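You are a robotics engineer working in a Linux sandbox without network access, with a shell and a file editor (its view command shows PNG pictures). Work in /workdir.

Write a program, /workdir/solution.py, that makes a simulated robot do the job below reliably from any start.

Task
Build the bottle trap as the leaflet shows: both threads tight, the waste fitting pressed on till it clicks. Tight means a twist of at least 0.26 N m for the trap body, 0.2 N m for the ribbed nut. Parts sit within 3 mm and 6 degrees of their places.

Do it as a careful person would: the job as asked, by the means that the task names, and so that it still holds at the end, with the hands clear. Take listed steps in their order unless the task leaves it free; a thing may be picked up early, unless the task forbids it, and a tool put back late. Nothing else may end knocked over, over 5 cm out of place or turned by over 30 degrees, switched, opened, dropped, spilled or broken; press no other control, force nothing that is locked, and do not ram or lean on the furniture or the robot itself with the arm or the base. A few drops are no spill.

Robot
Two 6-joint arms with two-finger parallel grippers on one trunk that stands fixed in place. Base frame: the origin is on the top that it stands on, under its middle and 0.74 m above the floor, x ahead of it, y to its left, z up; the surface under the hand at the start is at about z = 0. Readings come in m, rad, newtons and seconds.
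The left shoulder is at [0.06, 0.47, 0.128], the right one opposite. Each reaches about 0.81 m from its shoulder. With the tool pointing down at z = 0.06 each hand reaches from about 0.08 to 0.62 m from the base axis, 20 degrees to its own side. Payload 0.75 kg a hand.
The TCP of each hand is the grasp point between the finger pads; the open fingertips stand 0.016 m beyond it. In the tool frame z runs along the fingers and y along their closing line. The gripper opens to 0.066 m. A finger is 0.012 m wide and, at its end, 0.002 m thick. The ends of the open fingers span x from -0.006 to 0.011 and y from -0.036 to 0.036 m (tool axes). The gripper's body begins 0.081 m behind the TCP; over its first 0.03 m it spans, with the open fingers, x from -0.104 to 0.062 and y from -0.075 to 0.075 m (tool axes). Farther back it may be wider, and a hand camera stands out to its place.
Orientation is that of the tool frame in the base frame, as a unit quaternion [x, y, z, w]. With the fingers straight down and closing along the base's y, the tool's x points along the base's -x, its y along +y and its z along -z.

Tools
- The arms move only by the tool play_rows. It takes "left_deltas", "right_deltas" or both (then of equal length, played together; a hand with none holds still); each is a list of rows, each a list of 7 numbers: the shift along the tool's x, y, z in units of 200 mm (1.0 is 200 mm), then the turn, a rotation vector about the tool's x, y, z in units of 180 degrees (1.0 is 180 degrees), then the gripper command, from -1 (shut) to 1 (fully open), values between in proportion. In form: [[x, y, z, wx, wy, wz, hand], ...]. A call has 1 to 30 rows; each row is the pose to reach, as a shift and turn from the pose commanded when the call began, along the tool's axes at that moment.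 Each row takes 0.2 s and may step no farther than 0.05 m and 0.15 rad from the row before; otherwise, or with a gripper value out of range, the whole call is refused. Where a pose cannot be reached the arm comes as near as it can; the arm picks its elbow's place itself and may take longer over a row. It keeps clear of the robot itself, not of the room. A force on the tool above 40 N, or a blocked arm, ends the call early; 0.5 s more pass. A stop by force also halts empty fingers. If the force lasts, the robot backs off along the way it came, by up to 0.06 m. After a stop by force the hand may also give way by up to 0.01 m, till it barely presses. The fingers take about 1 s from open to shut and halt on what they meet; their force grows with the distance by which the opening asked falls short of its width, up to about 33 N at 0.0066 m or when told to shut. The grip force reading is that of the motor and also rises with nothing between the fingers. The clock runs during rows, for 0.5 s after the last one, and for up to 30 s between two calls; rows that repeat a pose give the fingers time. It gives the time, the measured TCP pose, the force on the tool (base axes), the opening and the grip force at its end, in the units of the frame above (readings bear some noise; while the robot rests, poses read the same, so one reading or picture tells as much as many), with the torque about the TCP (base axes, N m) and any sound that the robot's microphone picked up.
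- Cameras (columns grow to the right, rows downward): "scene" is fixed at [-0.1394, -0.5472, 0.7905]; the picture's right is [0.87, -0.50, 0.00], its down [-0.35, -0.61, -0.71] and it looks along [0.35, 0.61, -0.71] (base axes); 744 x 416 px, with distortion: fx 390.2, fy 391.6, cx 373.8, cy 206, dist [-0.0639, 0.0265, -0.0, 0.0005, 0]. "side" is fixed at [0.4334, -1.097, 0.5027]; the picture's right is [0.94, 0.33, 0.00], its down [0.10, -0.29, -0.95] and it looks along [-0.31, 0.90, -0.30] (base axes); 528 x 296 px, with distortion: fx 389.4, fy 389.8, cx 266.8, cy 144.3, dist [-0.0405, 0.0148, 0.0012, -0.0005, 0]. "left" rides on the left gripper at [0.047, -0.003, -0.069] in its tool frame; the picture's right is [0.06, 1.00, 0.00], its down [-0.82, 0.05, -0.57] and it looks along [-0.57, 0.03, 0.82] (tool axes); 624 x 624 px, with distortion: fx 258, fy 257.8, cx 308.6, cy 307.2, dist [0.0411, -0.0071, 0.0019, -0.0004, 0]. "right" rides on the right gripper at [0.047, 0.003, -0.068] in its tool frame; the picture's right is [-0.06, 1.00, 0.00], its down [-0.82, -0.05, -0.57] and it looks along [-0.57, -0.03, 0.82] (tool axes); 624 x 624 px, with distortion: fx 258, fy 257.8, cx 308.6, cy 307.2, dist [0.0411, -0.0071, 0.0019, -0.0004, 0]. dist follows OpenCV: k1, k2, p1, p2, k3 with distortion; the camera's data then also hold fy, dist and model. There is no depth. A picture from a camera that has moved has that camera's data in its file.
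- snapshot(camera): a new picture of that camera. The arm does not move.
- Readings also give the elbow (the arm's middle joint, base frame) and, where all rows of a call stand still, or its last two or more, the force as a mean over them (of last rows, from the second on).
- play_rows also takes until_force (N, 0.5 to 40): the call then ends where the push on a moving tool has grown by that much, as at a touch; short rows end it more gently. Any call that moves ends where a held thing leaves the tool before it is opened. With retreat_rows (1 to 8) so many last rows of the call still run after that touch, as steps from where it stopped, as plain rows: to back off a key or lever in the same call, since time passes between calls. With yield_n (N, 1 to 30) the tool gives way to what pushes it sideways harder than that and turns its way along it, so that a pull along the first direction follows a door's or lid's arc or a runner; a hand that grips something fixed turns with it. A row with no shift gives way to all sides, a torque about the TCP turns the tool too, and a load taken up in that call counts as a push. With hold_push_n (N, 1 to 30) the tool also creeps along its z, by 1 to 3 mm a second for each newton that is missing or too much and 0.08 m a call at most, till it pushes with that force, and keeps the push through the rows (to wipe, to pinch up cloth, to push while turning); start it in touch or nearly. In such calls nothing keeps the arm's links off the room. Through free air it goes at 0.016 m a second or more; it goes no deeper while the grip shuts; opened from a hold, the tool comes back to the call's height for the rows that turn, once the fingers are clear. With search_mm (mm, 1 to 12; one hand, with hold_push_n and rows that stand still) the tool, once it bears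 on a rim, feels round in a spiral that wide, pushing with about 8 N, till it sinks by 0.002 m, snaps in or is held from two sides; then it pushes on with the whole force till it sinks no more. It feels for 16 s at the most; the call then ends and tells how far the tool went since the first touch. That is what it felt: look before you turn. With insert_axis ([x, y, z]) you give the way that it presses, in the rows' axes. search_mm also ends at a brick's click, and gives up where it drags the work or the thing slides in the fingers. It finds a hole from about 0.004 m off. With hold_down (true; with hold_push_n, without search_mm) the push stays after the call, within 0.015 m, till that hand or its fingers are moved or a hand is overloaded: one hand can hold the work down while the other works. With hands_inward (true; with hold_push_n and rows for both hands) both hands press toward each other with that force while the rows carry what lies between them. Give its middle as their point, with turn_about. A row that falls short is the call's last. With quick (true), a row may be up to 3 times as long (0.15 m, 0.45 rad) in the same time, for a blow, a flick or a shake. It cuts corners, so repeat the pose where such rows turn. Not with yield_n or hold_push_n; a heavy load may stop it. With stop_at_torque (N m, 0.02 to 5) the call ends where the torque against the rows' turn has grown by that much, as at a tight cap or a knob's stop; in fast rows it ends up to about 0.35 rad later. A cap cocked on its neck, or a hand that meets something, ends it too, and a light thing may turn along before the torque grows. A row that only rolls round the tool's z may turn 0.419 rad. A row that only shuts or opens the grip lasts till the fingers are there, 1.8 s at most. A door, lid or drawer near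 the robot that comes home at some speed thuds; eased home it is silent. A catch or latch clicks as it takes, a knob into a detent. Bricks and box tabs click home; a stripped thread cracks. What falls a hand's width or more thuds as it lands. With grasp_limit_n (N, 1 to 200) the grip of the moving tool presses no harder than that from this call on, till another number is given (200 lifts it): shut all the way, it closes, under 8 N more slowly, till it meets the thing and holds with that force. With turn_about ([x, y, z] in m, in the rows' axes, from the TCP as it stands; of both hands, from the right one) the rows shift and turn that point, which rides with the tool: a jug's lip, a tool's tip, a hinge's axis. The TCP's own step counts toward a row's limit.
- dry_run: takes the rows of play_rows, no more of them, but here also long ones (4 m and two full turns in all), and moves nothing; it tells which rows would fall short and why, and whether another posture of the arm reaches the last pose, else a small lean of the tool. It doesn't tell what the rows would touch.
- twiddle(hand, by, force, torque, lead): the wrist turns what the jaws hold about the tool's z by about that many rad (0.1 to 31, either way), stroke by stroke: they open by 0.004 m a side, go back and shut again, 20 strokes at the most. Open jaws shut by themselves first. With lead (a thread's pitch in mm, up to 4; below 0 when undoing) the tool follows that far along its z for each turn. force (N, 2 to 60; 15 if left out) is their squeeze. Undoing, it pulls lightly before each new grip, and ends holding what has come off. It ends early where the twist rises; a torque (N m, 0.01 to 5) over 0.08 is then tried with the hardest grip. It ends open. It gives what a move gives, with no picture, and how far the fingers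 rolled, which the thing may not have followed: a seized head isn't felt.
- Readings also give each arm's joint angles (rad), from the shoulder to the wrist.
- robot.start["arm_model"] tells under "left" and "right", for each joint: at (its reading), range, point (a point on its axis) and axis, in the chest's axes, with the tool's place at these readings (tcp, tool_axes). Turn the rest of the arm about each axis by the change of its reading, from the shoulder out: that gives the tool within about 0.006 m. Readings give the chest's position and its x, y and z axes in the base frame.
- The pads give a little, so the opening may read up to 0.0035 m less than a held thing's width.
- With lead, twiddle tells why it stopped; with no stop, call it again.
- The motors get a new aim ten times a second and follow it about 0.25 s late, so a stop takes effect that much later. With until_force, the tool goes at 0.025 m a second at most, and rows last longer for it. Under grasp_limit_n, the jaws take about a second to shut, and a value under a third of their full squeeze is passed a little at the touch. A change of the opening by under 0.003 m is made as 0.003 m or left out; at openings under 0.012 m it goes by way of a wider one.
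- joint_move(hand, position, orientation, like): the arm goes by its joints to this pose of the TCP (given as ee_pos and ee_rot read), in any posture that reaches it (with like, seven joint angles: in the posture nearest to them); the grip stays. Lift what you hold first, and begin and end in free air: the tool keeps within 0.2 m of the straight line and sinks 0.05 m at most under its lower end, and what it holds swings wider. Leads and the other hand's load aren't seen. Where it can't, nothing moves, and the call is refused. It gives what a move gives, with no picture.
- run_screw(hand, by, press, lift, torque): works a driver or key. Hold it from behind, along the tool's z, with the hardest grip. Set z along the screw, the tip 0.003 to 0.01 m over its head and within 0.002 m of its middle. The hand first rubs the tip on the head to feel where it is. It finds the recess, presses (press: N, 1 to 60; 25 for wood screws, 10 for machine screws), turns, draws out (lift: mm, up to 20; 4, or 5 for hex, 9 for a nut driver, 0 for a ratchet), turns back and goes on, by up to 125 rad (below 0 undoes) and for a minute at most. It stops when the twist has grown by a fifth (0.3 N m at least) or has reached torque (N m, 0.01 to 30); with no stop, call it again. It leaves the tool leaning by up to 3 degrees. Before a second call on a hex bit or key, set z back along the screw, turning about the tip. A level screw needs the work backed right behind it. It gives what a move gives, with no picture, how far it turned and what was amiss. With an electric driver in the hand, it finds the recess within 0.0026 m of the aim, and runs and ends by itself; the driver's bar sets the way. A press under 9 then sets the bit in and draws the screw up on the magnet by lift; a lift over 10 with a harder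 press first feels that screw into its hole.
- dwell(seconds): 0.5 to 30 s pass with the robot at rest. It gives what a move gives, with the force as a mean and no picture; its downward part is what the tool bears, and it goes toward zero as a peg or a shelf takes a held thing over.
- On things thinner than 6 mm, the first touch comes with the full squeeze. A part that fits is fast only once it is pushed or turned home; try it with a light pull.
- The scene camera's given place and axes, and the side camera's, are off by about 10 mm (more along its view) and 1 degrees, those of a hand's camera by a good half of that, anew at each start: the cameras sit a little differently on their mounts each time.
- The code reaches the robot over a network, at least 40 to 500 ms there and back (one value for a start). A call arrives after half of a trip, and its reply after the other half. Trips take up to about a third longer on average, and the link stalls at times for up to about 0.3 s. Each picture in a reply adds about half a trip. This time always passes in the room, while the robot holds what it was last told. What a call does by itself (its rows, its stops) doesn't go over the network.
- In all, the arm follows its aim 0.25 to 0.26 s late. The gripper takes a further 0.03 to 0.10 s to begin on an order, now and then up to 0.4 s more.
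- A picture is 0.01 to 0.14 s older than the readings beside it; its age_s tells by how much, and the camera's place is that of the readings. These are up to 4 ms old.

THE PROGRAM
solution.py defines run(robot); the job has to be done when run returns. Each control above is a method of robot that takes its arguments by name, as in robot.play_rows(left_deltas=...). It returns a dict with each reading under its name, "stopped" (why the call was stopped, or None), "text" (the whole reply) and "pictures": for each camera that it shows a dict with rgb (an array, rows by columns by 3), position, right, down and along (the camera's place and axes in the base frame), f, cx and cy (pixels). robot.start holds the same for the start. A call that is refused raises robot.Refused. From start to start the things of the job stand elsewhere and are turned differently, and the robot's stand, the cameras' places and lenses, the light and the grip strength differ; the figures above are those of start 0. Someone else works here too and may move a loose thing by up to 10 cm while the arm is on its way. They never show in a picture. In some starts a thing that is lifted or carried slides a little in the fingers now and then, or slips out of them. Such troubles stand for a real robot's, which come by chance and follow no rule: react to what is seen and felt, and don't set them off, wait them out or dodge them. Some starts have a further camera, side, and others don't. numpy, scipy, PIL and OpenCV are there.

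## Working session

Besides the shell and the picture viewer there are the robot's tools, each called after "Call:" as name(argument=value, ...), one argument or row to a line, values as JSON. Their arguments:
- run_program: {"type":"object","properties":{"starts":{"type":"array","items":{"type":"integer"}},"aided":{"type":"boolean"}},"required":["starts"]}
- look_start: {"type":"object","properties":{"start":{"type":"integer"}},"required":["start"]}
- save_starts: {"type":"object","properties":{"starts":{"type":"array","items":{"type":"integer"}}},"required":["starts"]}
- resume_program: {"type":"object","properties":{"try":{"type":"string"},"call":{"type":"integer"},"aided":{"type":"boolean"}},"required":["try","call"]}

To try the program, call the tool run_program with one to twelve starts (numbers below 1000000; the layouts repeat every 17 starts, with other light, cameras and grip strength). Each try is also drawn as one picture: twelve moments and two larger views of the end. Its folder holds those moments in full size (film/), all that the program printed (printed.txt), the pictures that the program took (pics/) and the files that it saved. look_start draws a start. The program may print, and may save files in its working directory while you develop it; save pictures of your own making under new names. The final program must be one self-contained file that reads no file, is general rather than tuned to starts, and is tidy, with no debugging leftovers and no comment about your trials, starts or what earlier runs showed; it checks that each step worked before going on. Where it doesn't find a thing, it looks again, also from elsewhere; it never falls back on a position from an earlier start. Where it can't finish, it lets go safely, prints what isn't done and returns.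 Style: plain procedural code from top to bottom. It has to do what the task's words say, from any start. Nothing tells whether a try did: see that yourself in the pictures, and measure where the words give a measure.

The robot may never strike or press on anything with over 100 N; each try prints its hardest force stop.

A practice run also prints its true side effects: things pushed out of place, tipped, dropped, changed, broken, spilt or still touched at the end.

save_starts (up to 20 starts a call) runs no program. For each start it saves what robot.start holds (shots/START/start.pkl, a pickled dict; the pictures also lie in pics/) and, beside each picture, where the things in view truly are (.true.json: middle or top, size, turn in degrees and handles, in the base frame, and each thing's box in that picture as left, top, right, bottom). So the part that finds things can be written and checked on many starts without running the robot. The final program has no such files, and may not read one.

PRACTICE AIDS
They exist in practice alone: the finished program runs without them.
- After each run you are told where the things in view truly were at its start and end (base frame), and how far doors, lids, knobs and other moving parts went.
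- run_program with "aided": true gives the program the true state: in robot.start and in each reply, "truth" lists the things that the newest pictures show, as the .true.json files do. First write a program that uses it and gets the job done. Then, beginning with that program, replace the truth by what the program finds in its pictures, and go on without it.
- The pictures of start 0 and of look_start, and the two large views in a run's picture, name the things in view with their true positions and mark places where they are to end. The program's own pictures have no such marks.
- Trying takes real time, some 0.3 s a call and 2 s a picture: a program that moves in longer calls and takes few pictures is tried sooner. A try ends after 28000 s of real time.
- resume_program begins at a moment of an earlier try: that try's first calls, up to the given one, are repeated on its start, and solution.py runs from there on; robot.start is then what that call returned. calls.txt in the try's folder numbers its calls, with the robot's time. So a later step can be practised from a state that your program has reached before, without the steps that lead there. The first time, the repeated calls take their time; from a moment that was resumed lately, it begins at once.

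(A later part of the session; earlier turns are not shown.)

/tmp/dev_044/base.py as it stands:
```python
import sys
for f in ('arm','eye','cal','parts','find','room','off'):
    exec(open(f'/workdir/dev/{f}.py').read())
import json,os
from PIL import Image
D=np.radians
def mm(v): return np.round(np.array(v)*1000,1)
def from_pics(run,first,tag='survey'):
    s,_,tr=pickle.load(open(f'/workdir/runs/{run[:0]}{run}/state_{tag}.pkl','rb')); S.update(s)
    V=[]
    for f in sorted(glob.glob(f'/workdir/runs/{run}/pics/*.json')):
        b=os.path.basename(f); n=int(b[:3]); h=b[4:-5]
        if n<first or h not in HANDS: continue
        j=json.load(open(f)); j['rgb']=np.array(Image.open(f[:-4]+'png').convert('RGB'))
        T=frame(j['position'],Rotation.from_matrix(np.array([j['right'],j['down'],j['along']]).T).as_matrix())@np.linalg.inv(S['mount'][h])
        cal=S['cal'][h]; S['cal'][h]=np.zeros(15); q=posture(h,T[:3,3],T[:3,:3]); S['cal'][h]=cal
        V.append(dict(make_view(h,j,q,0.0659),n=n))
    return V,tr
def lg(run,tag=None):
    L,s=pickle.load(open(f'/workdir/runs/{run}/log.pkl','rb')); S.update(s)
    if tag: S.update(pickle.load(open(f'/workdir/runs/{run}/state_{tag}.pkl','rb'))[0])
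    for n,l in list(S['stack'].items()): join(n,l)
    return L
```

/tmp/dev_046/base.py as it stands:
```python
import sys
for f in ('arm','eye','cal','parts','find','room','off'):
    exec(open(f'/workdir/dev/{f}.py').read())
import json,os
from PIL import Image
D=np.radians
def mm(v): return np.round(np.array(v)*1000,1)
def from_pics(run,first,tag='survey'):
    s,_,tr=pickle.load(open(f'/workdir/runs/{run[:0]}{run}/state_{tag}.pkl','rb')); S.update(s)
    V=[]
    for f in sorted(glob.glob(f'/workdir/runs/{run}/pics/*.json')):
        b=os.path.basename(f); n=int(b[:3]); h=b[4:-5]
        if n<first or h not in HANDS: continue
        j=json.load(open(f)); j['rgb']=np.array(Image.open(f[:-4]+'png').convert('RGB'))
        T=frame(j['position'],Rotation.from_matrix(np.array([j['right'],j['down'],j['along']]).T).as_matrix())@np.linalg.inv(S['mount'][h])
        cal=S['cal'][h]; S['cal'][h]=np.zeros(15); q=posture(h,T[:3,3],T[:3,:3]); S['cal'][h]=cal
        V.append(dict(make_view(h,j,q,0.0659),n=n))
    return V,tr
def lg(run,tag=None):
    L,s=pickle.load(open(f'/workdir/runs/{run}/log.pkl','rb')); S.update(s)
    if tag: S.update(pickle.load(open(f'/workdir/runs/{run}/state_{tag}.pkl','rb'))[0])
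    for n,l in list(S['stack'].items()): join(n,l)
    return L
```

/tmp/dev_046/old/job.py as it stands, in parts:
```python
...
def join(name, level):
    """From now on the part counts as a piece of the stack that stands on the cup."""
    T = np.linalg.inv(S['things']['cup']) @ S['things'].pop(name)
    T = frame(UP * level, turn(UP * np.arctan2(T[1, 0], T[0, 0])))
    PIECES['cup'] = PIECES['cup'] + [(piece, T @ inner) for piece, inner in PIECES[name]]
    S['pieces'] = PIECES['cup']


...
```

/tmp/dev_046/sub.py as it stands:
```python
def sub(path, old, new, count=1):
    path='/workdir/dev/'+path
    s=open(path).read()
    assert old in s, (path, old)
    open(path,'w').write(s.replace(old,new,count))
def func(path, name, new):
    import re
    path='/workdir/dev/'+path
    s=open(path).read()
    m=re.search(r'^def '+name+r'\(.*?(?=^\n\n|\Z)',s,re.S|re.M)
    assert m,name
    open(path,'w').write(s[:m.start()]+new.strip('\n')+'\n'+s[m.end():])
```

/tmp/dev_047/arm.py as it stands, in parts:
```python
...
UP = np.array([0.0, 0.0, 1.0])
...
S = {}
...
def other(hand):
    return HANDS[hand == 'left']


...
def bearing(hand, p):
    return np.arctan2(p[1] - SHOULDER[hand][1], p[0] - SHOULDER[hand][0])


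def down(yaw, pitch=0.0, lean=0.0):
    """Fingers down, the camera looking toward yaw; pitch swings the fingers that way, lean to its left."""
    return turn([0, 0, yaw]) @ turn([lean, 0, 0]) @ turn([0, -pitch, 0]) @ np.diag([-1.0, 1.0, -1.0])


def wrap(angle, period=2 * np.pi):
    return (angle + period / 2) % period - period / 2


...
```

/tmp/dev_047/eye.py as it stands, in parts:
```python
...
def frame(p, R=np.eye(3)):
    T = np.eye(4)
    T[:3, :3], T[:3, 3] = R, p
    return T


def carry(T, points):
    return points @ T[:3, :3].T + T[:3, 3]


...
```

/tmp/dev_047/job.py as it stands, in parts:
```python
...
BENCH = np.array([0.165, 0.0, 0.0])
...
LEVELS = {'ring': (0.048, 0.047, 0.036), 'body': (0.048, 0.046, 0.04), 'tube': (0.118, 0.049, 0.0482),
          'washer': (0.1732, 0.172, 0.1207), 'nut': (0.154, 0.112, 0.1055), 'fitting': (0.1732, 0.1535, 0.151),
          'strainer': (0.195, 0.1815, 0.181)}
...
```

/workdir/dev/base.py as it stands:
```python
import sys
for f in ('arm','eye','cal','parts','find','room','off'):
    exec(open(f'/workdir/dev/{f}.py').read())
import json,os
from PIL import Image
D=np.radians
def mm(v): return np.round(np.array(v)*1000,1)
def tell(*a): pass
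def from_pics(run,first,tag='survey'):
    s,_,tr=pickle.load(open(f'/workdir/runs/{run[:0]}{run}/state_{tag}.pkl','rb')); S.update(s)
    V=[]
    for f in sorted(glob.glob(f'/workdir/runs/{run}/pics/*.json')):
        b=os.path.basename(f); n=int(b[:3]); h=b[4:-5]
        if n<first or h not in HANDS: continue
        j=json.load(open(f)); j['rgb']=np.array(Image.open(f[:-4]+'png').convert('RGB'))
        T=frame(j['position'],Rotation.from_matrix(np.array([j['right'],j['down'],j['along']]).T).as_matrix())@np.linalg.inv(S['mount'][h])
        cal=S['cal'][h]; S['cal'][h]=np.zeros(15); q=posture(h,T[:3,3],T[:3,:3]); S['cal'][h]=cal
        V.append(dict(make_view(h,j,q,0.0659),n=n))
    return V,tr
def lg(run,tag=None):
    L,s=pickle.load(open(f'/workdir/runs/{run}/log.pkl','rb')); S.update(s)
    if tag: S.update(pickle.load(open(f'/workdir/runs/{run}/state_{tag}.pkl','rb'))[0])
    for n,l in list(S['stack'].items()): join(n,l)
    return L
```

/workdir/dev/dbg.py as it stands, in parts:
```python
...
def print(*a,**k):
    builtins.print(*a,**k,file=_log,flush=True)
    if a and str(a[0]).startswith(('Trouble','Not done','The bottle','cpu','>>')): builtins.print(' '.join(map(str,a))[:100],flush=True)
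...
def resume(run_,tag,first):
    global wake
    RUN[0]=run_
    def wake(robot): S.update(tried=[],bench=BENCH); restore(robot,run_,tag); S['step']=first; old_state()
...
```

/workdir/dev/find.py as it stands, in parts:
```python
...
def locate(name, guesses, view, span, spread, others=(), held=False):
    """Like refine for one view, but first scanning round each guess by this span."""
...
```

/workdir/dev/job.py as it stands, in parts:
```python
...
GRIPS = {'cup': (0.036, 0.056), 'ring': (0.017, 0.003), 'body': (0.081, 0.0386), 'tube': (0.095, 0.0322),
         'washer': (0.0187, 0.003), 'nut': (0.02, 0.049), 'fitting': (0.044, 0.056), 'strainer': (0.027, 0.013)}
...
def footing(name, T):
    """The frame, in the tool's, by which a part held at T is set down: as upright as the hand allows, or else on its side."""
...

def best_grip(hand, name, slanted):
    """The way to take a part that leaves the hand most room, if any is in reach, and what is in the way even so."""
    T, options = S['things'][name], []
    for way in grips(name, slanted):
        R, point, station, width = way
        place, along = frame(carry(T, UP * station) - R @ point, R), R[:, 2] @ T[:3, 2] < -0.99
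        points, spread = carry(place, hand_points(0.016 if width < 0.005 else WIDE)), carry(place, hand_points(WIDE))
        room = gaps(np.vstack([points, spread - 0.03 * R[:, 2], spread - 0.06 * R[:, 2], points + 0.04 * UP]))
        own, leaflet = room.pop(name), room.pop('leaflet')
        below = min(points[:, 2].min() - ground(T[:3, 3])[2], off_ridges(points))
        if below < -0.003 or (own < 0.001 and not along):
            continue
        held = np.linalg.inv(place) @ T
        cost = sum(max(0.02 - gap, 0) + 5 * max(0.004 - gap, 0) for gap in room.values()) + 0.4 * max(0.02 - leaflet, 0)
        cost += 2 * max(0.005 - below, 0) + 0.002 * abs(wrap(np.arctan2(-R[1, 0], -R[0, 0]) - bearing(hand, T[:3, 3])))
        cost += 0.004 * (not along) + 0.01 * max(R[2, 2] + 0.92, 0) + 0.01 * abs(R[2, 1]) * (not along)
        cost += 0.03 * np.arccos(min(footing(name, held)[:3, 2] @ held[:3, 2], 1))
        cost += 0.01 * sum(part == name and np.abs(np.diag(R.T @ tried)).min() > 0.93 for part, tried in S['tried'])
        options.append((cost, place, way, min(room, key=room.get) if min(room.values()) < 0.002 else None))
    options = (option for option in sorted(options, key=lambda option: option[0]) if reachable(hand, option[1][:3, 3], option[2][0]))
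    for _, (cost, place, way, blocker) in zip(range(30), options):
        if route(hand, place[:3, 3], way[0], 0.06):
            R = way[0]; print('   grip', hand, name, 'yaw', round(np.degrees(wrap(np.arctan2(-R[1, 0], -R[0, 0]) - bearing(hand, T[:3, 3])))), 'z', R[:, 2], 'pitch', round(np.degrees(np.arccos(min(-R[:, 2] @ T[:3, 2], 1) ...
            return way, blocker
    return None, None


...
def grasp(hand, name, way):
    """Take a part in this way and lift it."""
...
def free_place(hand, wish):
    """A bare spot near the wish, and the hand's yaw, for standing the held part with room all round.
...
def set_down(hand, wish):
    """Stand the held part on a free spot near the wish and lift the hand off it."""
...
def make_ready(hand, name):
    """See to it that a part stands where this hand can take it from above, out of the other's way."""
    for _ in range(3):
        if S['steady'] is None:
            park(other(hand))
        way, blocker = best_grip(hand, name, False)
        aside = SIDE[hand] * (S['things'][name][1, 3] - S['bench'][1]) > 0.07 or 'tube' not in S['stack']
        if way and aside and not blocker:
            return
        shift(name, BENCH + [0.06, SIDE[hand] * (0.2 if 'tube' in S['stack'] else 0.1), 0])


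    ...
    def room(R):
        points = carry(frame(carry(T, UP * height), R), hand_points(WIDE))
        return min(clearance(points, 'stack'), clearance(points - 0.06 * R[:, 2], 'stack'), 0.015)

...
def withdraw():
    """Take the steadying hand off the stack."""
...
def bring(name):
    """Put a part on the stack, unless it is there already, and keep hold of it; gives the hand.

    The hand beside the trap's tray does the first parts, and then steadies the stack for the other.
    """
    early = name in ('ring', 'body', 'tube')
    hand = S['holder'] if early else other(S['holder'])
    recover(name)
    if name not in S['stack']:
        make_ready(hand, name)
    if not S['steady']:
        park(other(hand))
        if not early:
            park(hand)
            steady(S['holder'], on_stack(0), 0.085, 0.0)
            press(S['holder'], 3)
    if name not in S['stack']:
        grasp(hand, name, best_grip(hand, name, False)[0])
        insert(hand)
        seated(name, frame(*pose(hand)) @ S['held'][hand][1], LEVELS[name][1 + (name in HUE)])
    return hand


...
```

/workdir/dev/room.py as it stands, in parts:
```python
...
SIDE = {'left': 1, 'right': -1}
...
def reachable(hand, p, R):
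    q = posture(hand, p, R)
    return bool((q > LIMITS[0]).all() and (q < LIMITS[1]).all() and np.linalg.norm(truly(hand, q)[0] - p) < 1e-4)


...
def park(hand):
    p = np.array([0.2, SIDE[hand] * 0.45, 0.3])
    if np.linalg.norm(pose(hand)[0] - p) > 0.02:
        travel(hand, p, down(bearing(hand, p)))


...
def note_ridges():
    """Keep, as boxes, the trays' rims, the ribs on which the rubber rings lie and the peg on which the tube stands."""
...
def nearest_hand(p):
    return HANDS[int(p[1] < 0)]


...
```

```bash
cd /workdir/dev; cat > /tmp/ed3.py <<'EOF'
from sub import *
sub('job.py','''def best_grip(hand, name, slanted):
    """The way to take a part that leaves the hand most room, if any is in reach, and what is in the way even so."""''','''def best_grip(hand, name, slanted=False, movable=()):
    """The way to take a part that leaves the hand most room, if any is in reach, and what is in the way even so."""''')
sub('job.py','''        cost = sum(max(0.02 - gap, 0) + 5 * max(0.004 - gap, 0) for gap in room.values()) + 0.4 * max(0.02 - leaflet, 0)
        cost += 2 * max(0.005 - below, 0) + 0.002 * abs(wrap(np.arctan2(-R[1, 0], -R[0, 0]) - bearing(hand, T[:3, 3])))
        cost += 0.004 * (not along) + 0.01 * max(R[2, 2] + 0.92, 0) + 0.01 * abs(R[2, 1]) * (not along)
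        cost += 0.03 * np.arccos(min(footing(name, held)[:3, 2] @ held[:3, 2], 1))
''','''        cost = sum(min(max(0.02 - gap, 0) + 5 * max(0.004 - gap, 0), 0.02 if part in movable else 1) for part, gap in room.items())
        cost += 0.4 * max(0.02 - leaflet, 0) + 2 * max(0.005 - below, 0)
        cost += 0.002 * abs(wrap(np.arctan2(-R[1, 0], -R[0, 0]) - bearing(hand, T[:3, 3])))
        cost += (0.012 + 0.02 * abs(R[2, 1])) * (not along) + 0.01 * max(R[2, 2] + 0.92, 0)
        cost += 0.07 * np.arccos(min(footing(name, held)[:3, 2] @ held[:3, 2], 1))
''')
func('job.py','shift','''
def shift(name, wish, clearings=2):
    """Take a part however it lies, after moving aside others that are in the way, and stand it near the wish."""
    withdraw()
    first, movable = nearest_hand(S['things'][name][:3, 3] + [0, np.sign(wish[1]) * 0.08, 0]), GRIPS if clearings else ()
    for hand in (first, other(first)):
        park(other(hand))
        way, blocker = best_grip(hand, name, True, movable)
        if blocker in movable:
            shift(blocker, BENCH + [0.1, SIDE[hand] * 0.2, 0], 0)
            return shift(name, wish, clearings - 1)
        if way:
            break
    grasp(hand, name, way)
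    set_down(hand, wish)
''')
sub('job.py','best_grip(hand, name, False)[0]','best_grip(hand, name)[0]')
sub('job.py','best_grip(hand, name, False)','best_grip(hand, name)')
EOF
PYTHONPATH=. python3 /tmp/ed3.py
cat > /tmp/t2.py <<'EOF'
exec(open('/workdir/dev/base.py').read()); exec(open('/workdir/dev/job.py').read())
def route(hand,p,R,lift=0): return reachable(hand,p,R) and reachable(hand,p+UP*lift,R)
for run in sorted(glob.glob('/workdir/runs/046_*')):
    run=os.path.basename(run); L=lg(run,'0'); S.update(tried=[],stack={},held={},bench=BENCH); note_ridges(); print(run)
    th=S['things']; S['holder']=nearest_hand(th['tube'][:3,3])
    for name in ('cup','ring','body'):
        h=nearest_hand(th[name][:3,3]); t=time.process_time()
        if name=='cup' or th[name][2,2]<0.9:
            way,b=best_grip(h,name,True,GRIPS)
            if b=='tube':
                T=th.pop('tube'); S['held'][h]='tube',frame(UP*0.095,down(0)); t=time.process_time(); spot,_=free_place(h,BENCH+[0.1,SIDE[h]*0.2,0]); print('cpu',round(time.process_time()-t,1)); S['held']={}; th['tube']=frame(spot)
                way,b=best_grip(h,name,True,GRIPS)
            if name=='body':
                R,pt,st,w=way; T=th.pop('body'); S['held'][h]='body',np.linalg.inv(frame(carry(T,UP*st)-R@pt,R))@T; t=time.process_time(); free_place(h,BENCH+[0.06,SIDE[h]*0.1,0]); print('cpu',round(time.process_time()-t,1)); S['held']={}; th['body']=T
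        if name=='cup': th['stack']=frame(BENCH); S['stack']={}; join('cup',0)
        else: join(name,LEVELS[name][2])
        del th[name]
EOF
python3 /tmp/t2.py 2>&1 | awk '/^046/ {printf "\n%s", $0; next} {printf "%s |", $0}' | sed 's/grip //g; s/  */ /g; s/z \[[^]]*\] pitch 0 //g; s/ None//g; s/left //g; s/right //g'
cat > e1.py <<'EOF'
resume('046_start36','4',5)
S['watch']=lambda: tell('washer','tube')
EOF
./mk.sh e1; grep -H "CHECKPOINT 4" ../runs/046_*/log.txt
```

```text
046_start21 cup yaw 56 cost 8.8 |
046_start22 cup yaw 55 z [-0.3 0.17 -0.94] pitch 20 cost 13.9 |
046_start27 cup yaw 55 z [-0.3 0.17 -0.94] pitch 20 cost 13.9 | body yaw 79 z [-0.36 -0.01 -0.93] pitch 70 cost 14.8 | place body [245. 60. 0.] 0 cost -21.5 |cpu 3.2 |
046_start34 cup yaw 41 cost 1.4 | body yaw 101 z [ 0.03 -0.26 -0.97] pitch 80 cost 20.9 | place body [225. 80. 0.] 40 cost -21.0 |cpu 3.9 |
046_start36 cup yaw 0 cost 0.3 |
046_start37 cup yaw -55 z [-0.3 -0.17 -0.94] pitch 20 cost 13.9 | body yaw -127 z [-0.35 0.05 -0.94] pitch 70 cost 20.4 | place body [ 225. -100. 0.] -100 cost -6.1 |cpu 4.3 |
046_start41 cup yaw -46 cost 9.7 | body yaw 46 z [-0.32 0.14 -0.94] pitch 70 cost 13.6 | place body [205. 280. 4.] -20 cost -13.1 |cpu 3.5 |
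046_start42 cup yaw 5 cost 0.2 | body yaw -57 z [-0.26 -0.23 -0.94] pitch 70 cost 34.0 tube | place tube [ 185. -340. 4.] 0 cost -15.3 |cpu 2.3 | body yaw -57 z [-0.26 -0.23 -0.94] pitch 70 cost 14.0 | place body [ 225. -100. 0.] -20 cost -24.0 |cpu 3.2 |
046_start43 cup yaw -117 cost 8.0 | body yaw -154 z [-0.32 0.14 -0.94] pitch 70 cost 28.0 | place body [105. 100. 0.] 60 cost -10.0 |cpu 4.4 |
046_start45 cup yaw -39 cost 1.4 | body yaw 9 z [-0.22 0.27 -0.94] pitch 70 cost 32.3 tube | place tube [ 85. 180. 4.] 0 cost -14.1 |cpu 2.5 | body yaw 9 z [-0.22 0.27 -0.94] pitch 70 cost 12.3 | place body [225. 100. 0.] -20 cost -24.0 |cpu 3.3 |
046_start46 cup yaw -48 cost 1.7 | body yaw 87 z [-0.17 -0.07 -0.98] pitch 80 cost 15.0 | place body [ 85. 100. 0.] 20 cost -15.6 |cpu 3.3 |
046_start47 cup yaw 3 cost 0.1 | body yaw -14 z [ 0.23 0.25 -0.94] pitch 70 cost 12.5 | place body [ 205. -100. 0.] 120 cost -13.2 |cpu 4.6 |../runs/046_start21/log.txt:CHECKPOINT 4 call 359 sim 710 11:25:35
../runs/046_start22/log.txt:CHECKPOINT 4 call 354 sim 571 11:23:13
../runs/046_start36/log.txt:CHECKPOINT 4 call 367 sim 584 11:24:14
../runs/046_start37/log.txt:CHECKPOINT 4 call 399 sim 690 11:26:47
../runs/046_start41/log.txt:CHECKPOINT 4 call 405 sim 746 11:26:56
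../runs/046_start42/log.txt:CHECKPOINT 4 call 437 sim 814 11:28:22
../runs/046_start43/log.txt:CHECKPOINT 4 call 378 sim 694 11:26:07
../runs/046_start46/log.txt:CHECKPOINT 4 call 402 sim 680 11:26:13
../runs/046_start47/log.txt:CHECKPOINT 4 call 390 sim 652 11:25:13
```

Call:
resume_program(
  try="046_start36",
  call=367,
  aided=true,
)

```text
start 36: the program crashed; ended at 869 s after 181 calls; force stops 0; side effects: none; picture: runs/048_start36/film.png
truly, at the start (base frame, m): sediment cup middle [0.132, 0.015, 0.024], turned -74.0 degrees; sealing ring middle [0.088, 0.186, 0.014], turned -62.0 degrees; dip tube middle [0.011, 0.236, 0.067], turned -120.0 degrees; rubber washer middle [0.054, -0.191, 0.015], turned -81.0 degrees; waste strainer middle [0.192, -0.26, 0.021], turned -81.0 degrees; trap body middle [0.16, 0.254, 0.043], turned -62.0 degrees; ribbed nut middle [0.044, -0.303, 0.017], turned 54.0 degrees; waste fitting middle [0.152, -0.178, 0.027], turned -46.0 degrees; waste parts tray middle [0.13, -0.224, 0.007], turned -81.0 degrees; trap parts tray middle [0.15, 0.219, 0.009], turned -62.0 degrees; trap leaflet middle [0.477, -0.008, 0.133], turned -97.0 degrees
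truly, at the end (base frame, m): sediment cup middle [0.276, 0.042, 0.029], turned 33.0 degrees; sealing ring middle [0.269, 0.054, 0.028], turned 11.0 degrees; dip tube middle [0.228, 0.117, 0.027], turned 41.0 degrees; rubber washer middle [0.121, 0.073, 0.01], turned 161.0 degrees; waste strainer middle [0.192, -0.259, 0.021], turned -81.0 degrees; trap body middle [0.257, 0.095, 0.025], turned 33.0 degrees; ribbed nut middle [0.044, -0.303, 0.017], turned 54.0 degrees; waste fitting middle [0.152, -0.178, 0.027], turned -46.0 degrees; waste parts tray middle [0.13, -0.224, 0.007], turned -81.0 degrees; trap parts tray middle [0.15, 0.219, 0.009], turned -62.0 degrees
Trouble: the washer is not home
Trouble: the right arm was stopped: stopped in row 11 (right hand): the held thing left the tool; th
Trouble: row 2 steps farther than a row can; nothing moved
Trouble: a place is beyond the right arm
Trouble: a place is beyond the right arm
Trouble: a place is beyond the right arm
Trouble: a place is beyond the right arm
Not done: the washer, the ribbed nut, the waste fitting, the strainer, the last check
Traceback (most recent call last):
  File "solution.py", line 1920, in run
    finally: end(); print('cpu',round(time.process_time()))
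             ~~~^^
  File "solution.py", line 1900, in end
    def end(): pickle.dump((slim(LOG),slim({k:v for k,v in S.items() if k!='survey'})),open('log.pkl','wb'))
               ~~~~~~~~~~~^^^^^^^^^^^^^^^^^^^^^^^^^^^^^^^^^^^^^^^^^^^^^^^^^^^^^^^^^^^^^^^^^^^^^^^^^^^^^^^^^^
_pickle.PicklingError: Can't pickle <function <lambda> at 0x7f6ce2be8900>: import of module '<run_path>' failed
```

```bash
cd /workdir/runs/048_start36; cut -c1-190 log.txt | grep -v "TRUTH tube\|near \[" | head -120
```

```text
   grip right washer yaw 0 z [ 0.  0. -1.] pitch 0 cost 4.2 None
   side [166.2   1.6  -1. ] moved [ 0.6 -0.5 -0.7] tilt [-0.2 -0.1] 0.83 room 15.0
   side miss [-0.4  0.2 -0.2]
#379 610s steady left p [165.8   0.9  84.3] z [ 12.3 -56. ] q5 -0.03 F [-1.4, -1.7, -0.5] T [-0.39, -0.01, 0.1] w 0.0522 g 33.1
   grip right washer yaw 0 z [ 0.  0. -1.] pitch 0 cost 4.2 None
   sight washer [  62.  -193.5   11.8] moved [ 0.6 -0.1 -0.4] tilt [0. 0.] 0.83
   sight washer [  62.1 -193.3   11.7] moved [ 0.1  0.1 -0. ] tilt [0. 0.] 0.78
#391 629s shut right p [  44.3 -190.3   29.7] z [ 0.2 -0.2] q5 0.03 F [1.6, -3.4, 5.8] T [0.13, 0.05, -0.06] w 0.002 g 13.4
   held washer [ -0.  -15.8  26.9] tilt [14.7  1.1] moved [-3.4  2.   8.2] w 0.002 0.4
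   route right 5 lack [0. 0. 0. 0. 0. 0. 0. 0.] [218.1   6.1 201.8] height 60.2
   held washer [ -2.7 -13.1  31.9] tilt [14.7  1.1] moved [-2.6  2.7  5. ] w 0.002 0.51
   sight stack [166.2   1.1  -0.3] moved [ 0.6 -1.  -0.1] tilt [-0.2 -0.2] 0.66
   TRUTH washer [0.155, -0.002, 0.195] yaw 176.0 tilt 14 [0.186, 0.203] 
   TRUTH cup [0.159, 0.003, 0.024] yaw -66.0 tilt 0 [0.0, 0.048] 
   wriggle [0, -1.2] [ 0.  -1.2] 3.8
   TRUTH washer [0.156, -0.001, 0.195] yaw 176.0 tilt 14 [0.186, 0.204] 
   wriggle [0.9, -0.3] [0.8 0.3] -1.8
   TRUTH washer [0.155, -0.002, 0.19] yaw 176.0 tilt 14 [0.181, 0.198] 
   wriggle [0.4, 0.7] [0.3 1.3] -3.1
   TRUTH washer [0.155, -0.003, 0.188] yaw 176.0 tilt 14 [0.18, 0.197] 
   wriggle [-0.7, 0.5] [-0.8  1. ] -2.9
   TRUTH washer [0.156, -0.003, 0.188] yaw 176.0 tilt 14 [0.18, 0.196] 
   wriggle [-0.7, -0.6] [-1.   0.1] -2.9
   TRUTH washer [0.156, -0.002, 0.188] yaw 176.0 tilt 14 [0.18, 0.197] 
   wriggle [0, -1.0] [-0.1 -2.3] -2.8
   TRUTH washer [0.156, 0.0, 0.188] yaw 176.0 tilt 14 [0.18, 0.197] 
   wriggle [-0.9, -0.3] [-1.1  0.4] -3.9
   TRUTH washer [0.156, -0.002, 0.187] yaw 175.0 tilt 14 [0.179, 0.196] 
   wriggle [-0.4, 0.7] [-0.8  0.7] -4.3
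   TRUTH washer [0.156, -0.002, 0.187] yaw 175.0 tilt 14 [0.179, 0.195] 
   wriggle [0.7, 0.5] [-0.8  0.5] -4.2
   TRUTH washer [0.156, -0.002, 0.187] yaw 175.0 tilt 14 [0.179, 0.195] 
   wriggle [0.3, -0.3] [-0.4 -0.2] -3.2
   TRUTH washer [0.156, -0.002, 0.188] yaw 175.0 tilt 14 [0.179, 0.196] 
   wriggle [0, 0.9] [-0.2  1.4] -5.1
   TRUTH washer [0.155, -0.003, 0.186] yaw 175.0 tilt 14 [0.178, 0.194] 
   wriggle [0, 0.4] [0.1 0.3] -5.1
   TRUTH washer [0.155, -0.002, 0.186] yaw 175.0 tilt 14 [0.177, 0.194] 
   sight stack [166.    1.2  -0.4] moved [-0.2  0.2 -0.1] tilt [-0.1 -0.2] 0.59
   gauge washer [165.4   0.9 117.1] moved [-0.4  0.1 -3.3] 0.5 False
   TRUTH washer [0.141, -0.001, 0.157] yaw 108.0 tilt 88 [0.133, 0.18] 
   TRUTH cup [0.159, 0.002, 0.024] yaw -66.0 tilt 0 [0.0, 0.048] 
   sight stack [166.    1.2  -0.5] moved [ 0.  -0.1 -0.1] tilt [-0.2 -0.3] 0.67
   gauge washer [165.5   0.5 118.4] moved [-0.2 -0.  -1.9] 0.61 False
   TRUTH washer [0.141, -0.001, 0.157] yaw 108.0 tilt 88 [0.133, 0.18] 
   TRUTH cup [0.159, 0.002, 0.024] yaw -66.0 tilt 0 [0.0, 0.048] 
   sight stack [166.4   1.1  -0.6] moved [ 0.4 -0.  -0.1] tilt [-0.2 -0.3] 0.54
   gauge washer [166.2   0.6 116.2] moved [ 0.1  0.  -4. ] 0.33 True
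   TRUTH washer [0.141, -0.001, 0.157] yaw 108.0 tilt 88 [0.133, 0.18] 
   TRUTH cup [0.159, 0.002, 0.024] yaw -66.0 tilt 0 [0.0, 0.048] 
Trouble: the washer is not home
      at <lambda> > drop_in > confirm call 448
  sought washer [150.8  -2.2 156.5] 0.05 0.78 5
   TRUTH washer [0.141, -0.001, 0.157] yaw 108.0 tilt 88 [0.133, 0.18] 
   grip right washer yaw -73 z [ 0.267  0.211 -0.94 ] pitch 70 cost 57.4 None
   sight washer [151.5  -2.2 156.3] moved [ 0.6 -0.1 -0.2] tilt [-56.5  -9.7] 0.72
   sight washer [151.5  -2.3 156.5] moved [ 0.  -0.   0.1] tilt [-56.5  -9.5] 0.72
#492 779s shut right p [148.1  -5.1 170.3] z [15. 12.] q5 1.4 F [0.3, 7.7, 1.9] T [-0.42, 0.01, -0.07] w 0.0347 g 2.4
   dry [ 115.7 -266.1   21.6] right hand would fall short: row 28, 2 (row 28: the arm would meet the robot's body; short by 0.016 m and 0.052 rad; no clear posture reaches the last pose fro
   dry [ 115.7 -266.1   21.6] right hand would fall short: row 27, 2 (row 27: the arm would meet the robot's body; short by 0.004 m and 0.052 rad; no clear posture reaches the last pose fro
   route right 5 lack [8.6 0.  0.  0.  0.  2.3 0.  0. ] [154.6 176.   21.6] height 200.4
   place washer [165. 180.   4.] 120 cost 4.4
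   route right 5 lack [8.8 0.  0.  0.  0.  3.9 0.  0. ] [154.6 176.   36.6] height 200.4
   ! 498 play_rows heard: thud stopped in row 11 (right hand): the held thing left the tool; the commanded pose is now the measured one
Trouble: the right arm was stopped: stopped in row 11 (right hand): the held thing left the tool; the commanded pose is now the measured one
      at <lambda> > drop_in > bring > make_ready > shift > set_down > travel > swing > follow > play call 498
   dry [ 115.7 -266.1   21.6] right hand would fall short: row 30 (r (row 30: the arm would meet the robot's body; short by 0.019 m and 0.017 rad; no clear posture reaches the last pose fro
   dry [ 115.7 -266.1   21.6] right hand would fall short: row 30 (r (row 30: the arm would meet the robot's body; short by 0.02 m and 0.017 rad; no clear posture reaches the last pose from
   dry [ 115.7 -266.1   21.6] right hand would fall short: row 30 (r (row 30: the arm would meet the robot's body; short by 0.021 m and 0.017 rad; no clear posture reaches the last pose fro
   place washer [165. 180.   4.] 120 cost 4.2
Trouble: row 2 steps farther than a row can; nothing moved
      at back_off > set_down > travel > line > follow > play > call > call > call > _answer call 505
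   held washer [ 0.8 -3.5 18.2] tilt [54.5 -0.4] moved [-0.2 -3.6  3.7] w 0.0 0.11
   route right 4 lack [ 0.  33.4  0.   0.   0.   4.6  0.   0. ] [ 200. -450.  300.] height 77.1
  sought washer [127.4  72.2   7. ] 0.92 0.77 6
   TRUTH washer [0.121, 0.073, 0.01] yaw 161.0 tilt 158 [-0.003, 0.023] 
   grip right washer yaw 31 z [-0.162  0.359 -0.919] pitch 0 cost 155.2 stack
   route right 4 lack [ 0.   0.   0.   0.   0.  24.4  0.   0.   0. ] [124.2  75.2  22.5] height 299.7
   grip right washer yaw 39 z [ 0.217 -0.209 -0.954] pitch 40 cost 44.2 None
Trouble: a place is beyond the right arm
      at <lambda> > drop_in > bring > make_ready > shift > grasp > travel > need call 541
   grip right washer yaw 31 z [-0.162  0.359 -0.919] pitch 0 cost 155.2 stack
   route right 4 lack [ 0.   0.   0.   0.   0.  24.4  0.   0.   0. ] [124.2  75.2  22.5] height 299.7
   grip right washer yaw 39 z [ 0.217 -0.209 -0.954] pitch 40 cost 54.2 None
Trouble: a place is beyond the right arm
      at <lambda> > drop_in > bring > make_ready > shift > grasp > travel > need call 543
   grip right washer yaw 31 z [-0.162  0.359 -0.919] pitch 0 cost 155.2 stack
   route right 4 lack [ 0.   0.   0.   0.   0.  24.4  0.   0.   0. ] [124.2  75.2  22.5] height 299.7
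   grip right washer yaw 39 z [ 0.217 -0.209 -0.954] pitch 40 cost 64.2 None
Trouble: a place is beyond the right arm
      at <lambda> > drop_in > bring > make_ready > shift > grasp > travel > need call 545
   grip right washer yaw 31 z [-0.162  0.359 -0.919] pitch 0 cost 155.2 stack
   route right 4 lack [ 0.   0.   0.   0.   0.  24.4  0.   0.   0. ] [124.2  75.2  22.5] height 299.7
   grip right washer yaw 39 z [ 0.217 -0.209 -0.954] pitch 40 cost 74.2 None
Trouble: a place is beyond the right arm
      at <lambda> > drop_in > bring > make_ready > shift > grasp > travel > need call 547
Not done: the washer, the ribbed nut, the waste fitting, the strainer, the last check
```

View /workdir/runs/048_start36/film.png

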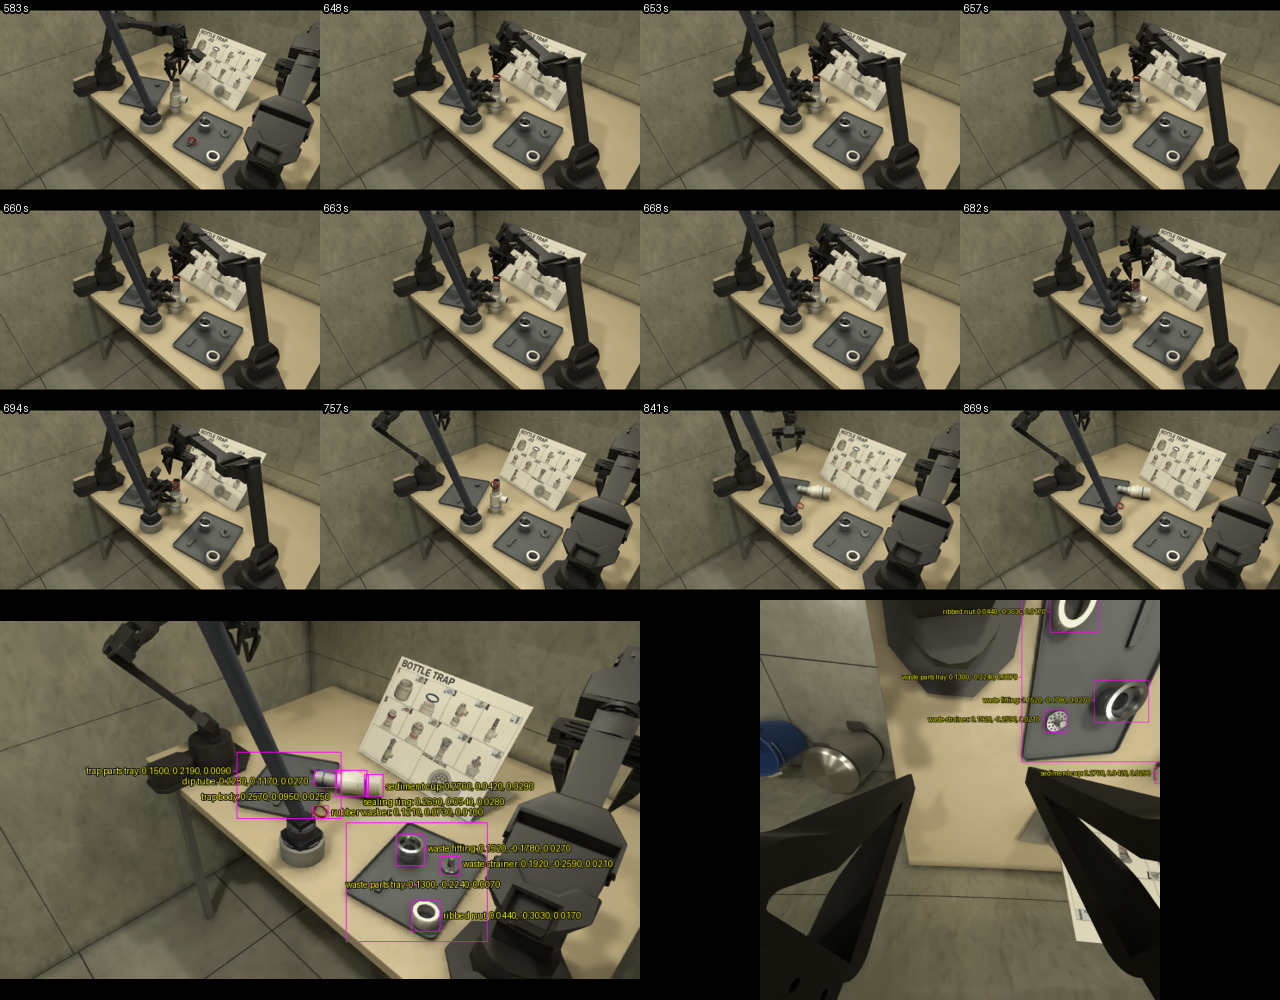

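```bash
cd /workdir/runs; cut -c1-170 047_start36/log.txt | grep -v "near \[" | sed -n 4,40p; ls 048_start36/pics | head -30; python3 - <<'EOF'
from PIL import Image
import glob
fs=sorted(glob.glob('/workdir/runs/048_start36/pics/*right.png'))[2:6]
print(fs)
ims=[Image.open(f).crop((170,230,450,480)).resize((560,500),Image.LANCZOS) for f in fs]
m=Image.new('RGB',(1120,1000))
for i,im in enumerate(ims): m.paste(im,(560*(i%2),500*(i//2)))
m.save('/tmp/a.png')
EOF
```

```text
   axes washer yaw -50 z [ 0.  0. -1.] merit 18.3
   sight washer [  62.1 -193.5   11.8] moved [ 0.6 -0.2 -0.5] tilt [0. 0.] 0.81
   sight washer [  62.1 -193.4   11.5] moved [ 0.   0.2 -0.2] tilt [0. 0.] 0.81
#389 623s shut right p [  53.9 -177.3   30.8] z [0.1 0.4] q5 0.88 F [0.3, 2.4, -0.3] T [-0.19, 0.01, 0.03] w 0.0015 g 33.3
   TRUTH washer [0.053, -0.19, 0.046] yaw -79.0 tilt 0 [0.042, 0.049] 
#396 630s >> 12 right p [  53.5 -175.5   62.4] z [-0.   0.8] q5 0.88 F [-0.8, 4.5, -8.5] T [0.3, -0.05, -0.03] w 0.0022 g 13.2
   TRUTH washer [0.053, -0.189, 0.047] yaw -79.0 tilt 1 [0.043, 0.05] 
#400 634s >> 6 right p [  53.4 -175.2   63.4] z [-0.  1.] q5 0.88 F [0.0, 6.4, -5.0] T [-0.14, -0.05, 0.06] w 0.0026 g 8.4
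   TRUTH washer [0.053, -0.188, 0.048] yaw -79.0 tilt 1 [0.044, 0.051] 
#404 638s >> 3 right p [  53.5 -175.1   64.3] z [-0.  1.] q5 0.88 F [-0.5, 0.0, -6.6] T [0.38, -0.04, 0.01] w 0.003 g 4.8
   TRUTH washer [0.053, -0.188, 0.049] yaw -79.0 tilt 1 [0.045, 0.052] 
#408 642s >> 1.5 right p [  53.5 -174.5   65.1] z [-0.  1.] q5 0.88 F [-0.3, 1.7, -4.5] T [0.34, -0.02, -0.01] w 0.0031 g 3.5
   TRUTH washer [0.053, -0.187, 0.049] yaw -79.0 tilt 1 [0.046, 0.053] 
#412 646s >> 200 right p [  53.5 -173.9   65.8] z [-0.   1.2] q5 0.88 F [-1.1, 0.3, -3.0] T [0.04, 0.01, -0.01] w 0.0015 g 33.1
   TRUTH washer [0.053, -0.187, 0.05] yaw -79.0 tilt 1 [0.047, 0.053] 
#416 649s >> 2 right p [  53.6 -173.9   66. ] z [-0.   1.2] q5 0.88 F [-0.5, 4.4, -2.7] T [0.02, -0.03, 0.01] w 0.003 g 4.7
   TRUTH washer [0.053, -0.187, 0.05] yaw -79.0 tilt 1 [0.047, 0.054] 
   route right 5 lack [0.  0.  0.  0.  0.  0.  0.  0.  0.  0.9 0.  0. ] [217.1   9.1 206.3] height 96.0
   sight stack [166.6   0.9  -0. ] moved [ 1.  -1.1  0.2] tilt [-0.1 -0.2] 0.6
   TRUTH washer [0.159, 0.002, 0.179] yaw -131.0 tilt 0 [0.176, 0.182] 
   TRUTH tube [0.159, 0.002, 0.113] yaw -6.0 tilt 0 [0.05, 0.175] 
CHECKPOINT over call 430 sim 665 12:35:17
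[0.3 0.  2.9]
[0.4 0.1 0.8]
#431 666s  right p [174.3  17.2 193.1] z [0.5 0.2] q5 1.54 F [3.3, 17.2, 8.0] T [-0.48, 0.0, -0.02] w 0.0031 g 5.2
   TRUTH washer [0.16, 0.003, 0.178] yaw -131.0 tilt 2 [0.174, 0.182] 
   TRUTH tube [0.159, 0.002, 0.113] yaw -6.0 tilt 0 [0.05, 0.175] 
[ 0.7  0.3 -1.5]
#436 671s  right p [174.6  17.4 190.8] z [0.5 0.2] q5 1.54 F [1.0, 6.7, 3.4] T [-0.33, -0.04, -0.02] w 0.0033 g 3.2
   TRUTH washer [0.16, 0.003, 0.177] yaw -131.0 tilt 5 [0.172, 0.182] 
   TRUTH tube [0.159, 0.002, 0.112] yaw -6.0 tilt 0 [0.05, 0.175] 
   TRUTH washer [0.161, 0.005, 0.171] yaw -127.0 tilt 33 [0.158, 0.185] 
   TRUTH tube [0.159, 0.002, 0.112] yaw -6.0 tilt 0 [0.05, 0.175] 
   TRUTH washer [0.161, 0.005, 0.171] yaw -127.0 tilt 33 [0.158, 0.185] 
   TRUTH tube [0.159, 0.002, 0.112] yaw -6.0 tilt 0 [0.05, 0.175] 
422_left.json
422_left.png
432_right.json
432_right.png
435_right.json
435_right.png
441_right.json
441_right.png
446_right.json
446_right.png
452_scene.json
452_scene.png
454_scene.json
454_scene.png
457_scene.json
457_scene.png
459_scene.json
459_scene.png
461_scene.json
461_scene.png
463_scene.json
463_scene.png
465_scene.json
465_scene.png
467_scene.json
467_scene.png
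469_scene.json
469_scene.png
471_scene.json
471_scene.png
['/workdir/runs/048_start36/pics/441_right.png', '/workdir/runs/048_start36/pics/446_right.png', '/workdir/runs/048_start36/pics/484_right.png', '/workdir/runs/048_start36/pics/489_right.png']
```

View /tmp/a.png

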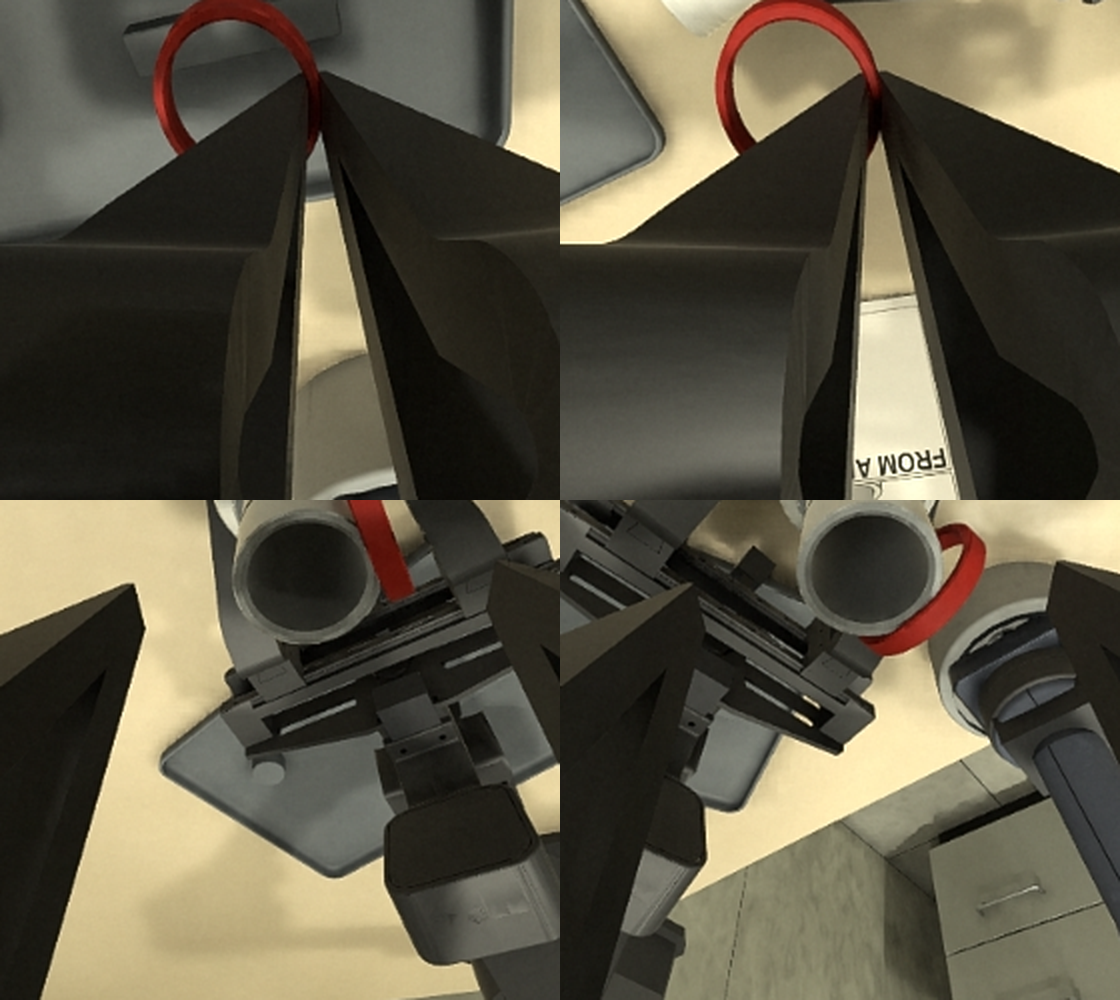

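```bash
cat > /tmp/t3.py <<'EOF'
exec(open('/workdir/dev/base.py').read()); exec(open('/workdir/dev/job.py').read())
L=lg('047_start36')
T0=frame([0.0035,-0.0178,0.0185],down(0))
def opening(h): return 0
ims=[]
for v in L:
    if v['hand']=='right' and v['width']<0.005:
        for sgn in (-1,1):
            T=frame([0.0035,sgn*0.0178,0.0185],down(0)); S['held']={'right':('washer',T)}
            P,s=locate('washer',[T],v,(0.004,0.004,0.004),(0.002,0.002,0.002,0,0,0),held=True)
            if s>0.2:
                print(v['n'],v['width'],'level',mm(P[:3,3]-T[:3,3]),round(s,2),end=' | ')
                P,s=locate('washer',[T],v,(0.004,0.004,0.004),(0.002,0.002,0.002,.05,.05,.05),held=True); print('free',mm(P[:3,3]-T[:3,3]),np.degrees(P[:2,2]).round(1),round(s,2),end=' | ')
                P,s=locate('washer',[T],v,(0.003,0.001,0.002),(0.001,0.0004,0.0007,0,0,0),held=True); print('tight',mm(P[:3,3]-T[:3,3]),round(s,2))
        ims.append(Image.fromarray(v['rgb']).crop((220,200,400,340)).resize((450,350),Image.LANCZOS))
m=Image.new('RGB',(1350,350*((len(ims)+2)//3)))
for i,im in enumerate(ims): m.paste(im,(450*(i%3),350*(i//3)))
m.save('/tmp/a.png')
EOF
python3 /tmp/t3.py
```

```text
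392 0.0015 level [-0.8  1.6  4.4] 0.27 | free [-0.9  1.6  4.3] [0.5 0. ] 0.26 | tight [0.5 0.6 2.1] 0.26
396 0.0022 level [-1.4  4.3  4.2] 0.35 | free [-1.5  4.3  4.3] [0.1 0.5] 0.36 | tight [0.1 0.7 2.1] 0.29
400 0.0026 level [-1.7  2.3  4.6] 0.44 | free [-1.7  2.3  4.6] [-0.1 -0.2] 0.44 | tight [-0.3  0.7  2.2] 0.32
404 0.003 level [-1.4  3.5  4.9] 0.52 | free [-0.5  4.2  2.4] [-0.1 -0.5] 0.52 | tight [-0.7  0.8  2.2] 0.44
408 0.0031 level [-1.7  2.   4.9] 0.53 | free [-1.8  2.1  4.8] [ 0.4 -1.1] 0.55 | tight [-0.7  0.7  2.2] 0.46
412 0.0015 level [-1.5  4.6  4.3] 0.28 | free [-0.5  1.   3.8] [0.9 0.1] 0.28 | tight [0.5 0.6 2.1] 0.25
416 0.003 level [-1.4  3.3  4.8] 0.52 | free [-1.4  3.3  4.7] [ 0.  -0.6] 0.52 | tight [-0.6  0.7  2.2] 0.44
423 0.003 level [-1.3  3.5  4.3] 0.48 | free [-1.3  3.4  4.4] [-0.1 -0. ] 0.48 | tight [-0.7  0.7  2.2] 0.39
429 0.0031 level [-0.2  4.1  2.3] 0.52 | free [-0.4  4.1  2.4] [1.5 0.3] 0.53 | tight [-0.6  0.5  2.1] 0.45
429 0.0031 level [4.  2.6 1.2] 0.27 | free [4.1 2.6 1.1] [-0.6  0.6] 0.28 | tight [ 2.8 -1.1 -1.9] 0.27
434 0.0031 level [-2.3  2.1  4.5] 0.51 | free [-2.2  2.2  4.8] [-1.  -0.3] 0.54 | tight [-0.4  0.6 -0.3] 0.4
434 0.0031 level [-0.  -1.7  4.2] 0.29 | free [-0.1 -1.7  4.1] [0.9 0.2] 0.3 | tight [ 2.6 -0.1 -0.5] 0.26
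439 0.0033 level [-2.3  1.5  4.5] 0.57 | free [-2.3  1.5  4.5] [ 0.4 -0.2] 0.58 | tight [-0.4  0.6 -0.4] 0.43
439 0.0033 level [-0.1 -1.5  4.5] 0.3 | free [-0.1 -1.6  4.2] [0.8 0.6] 0.3 | tight [ 2.8 -0.1 -1.3] 0.25
```

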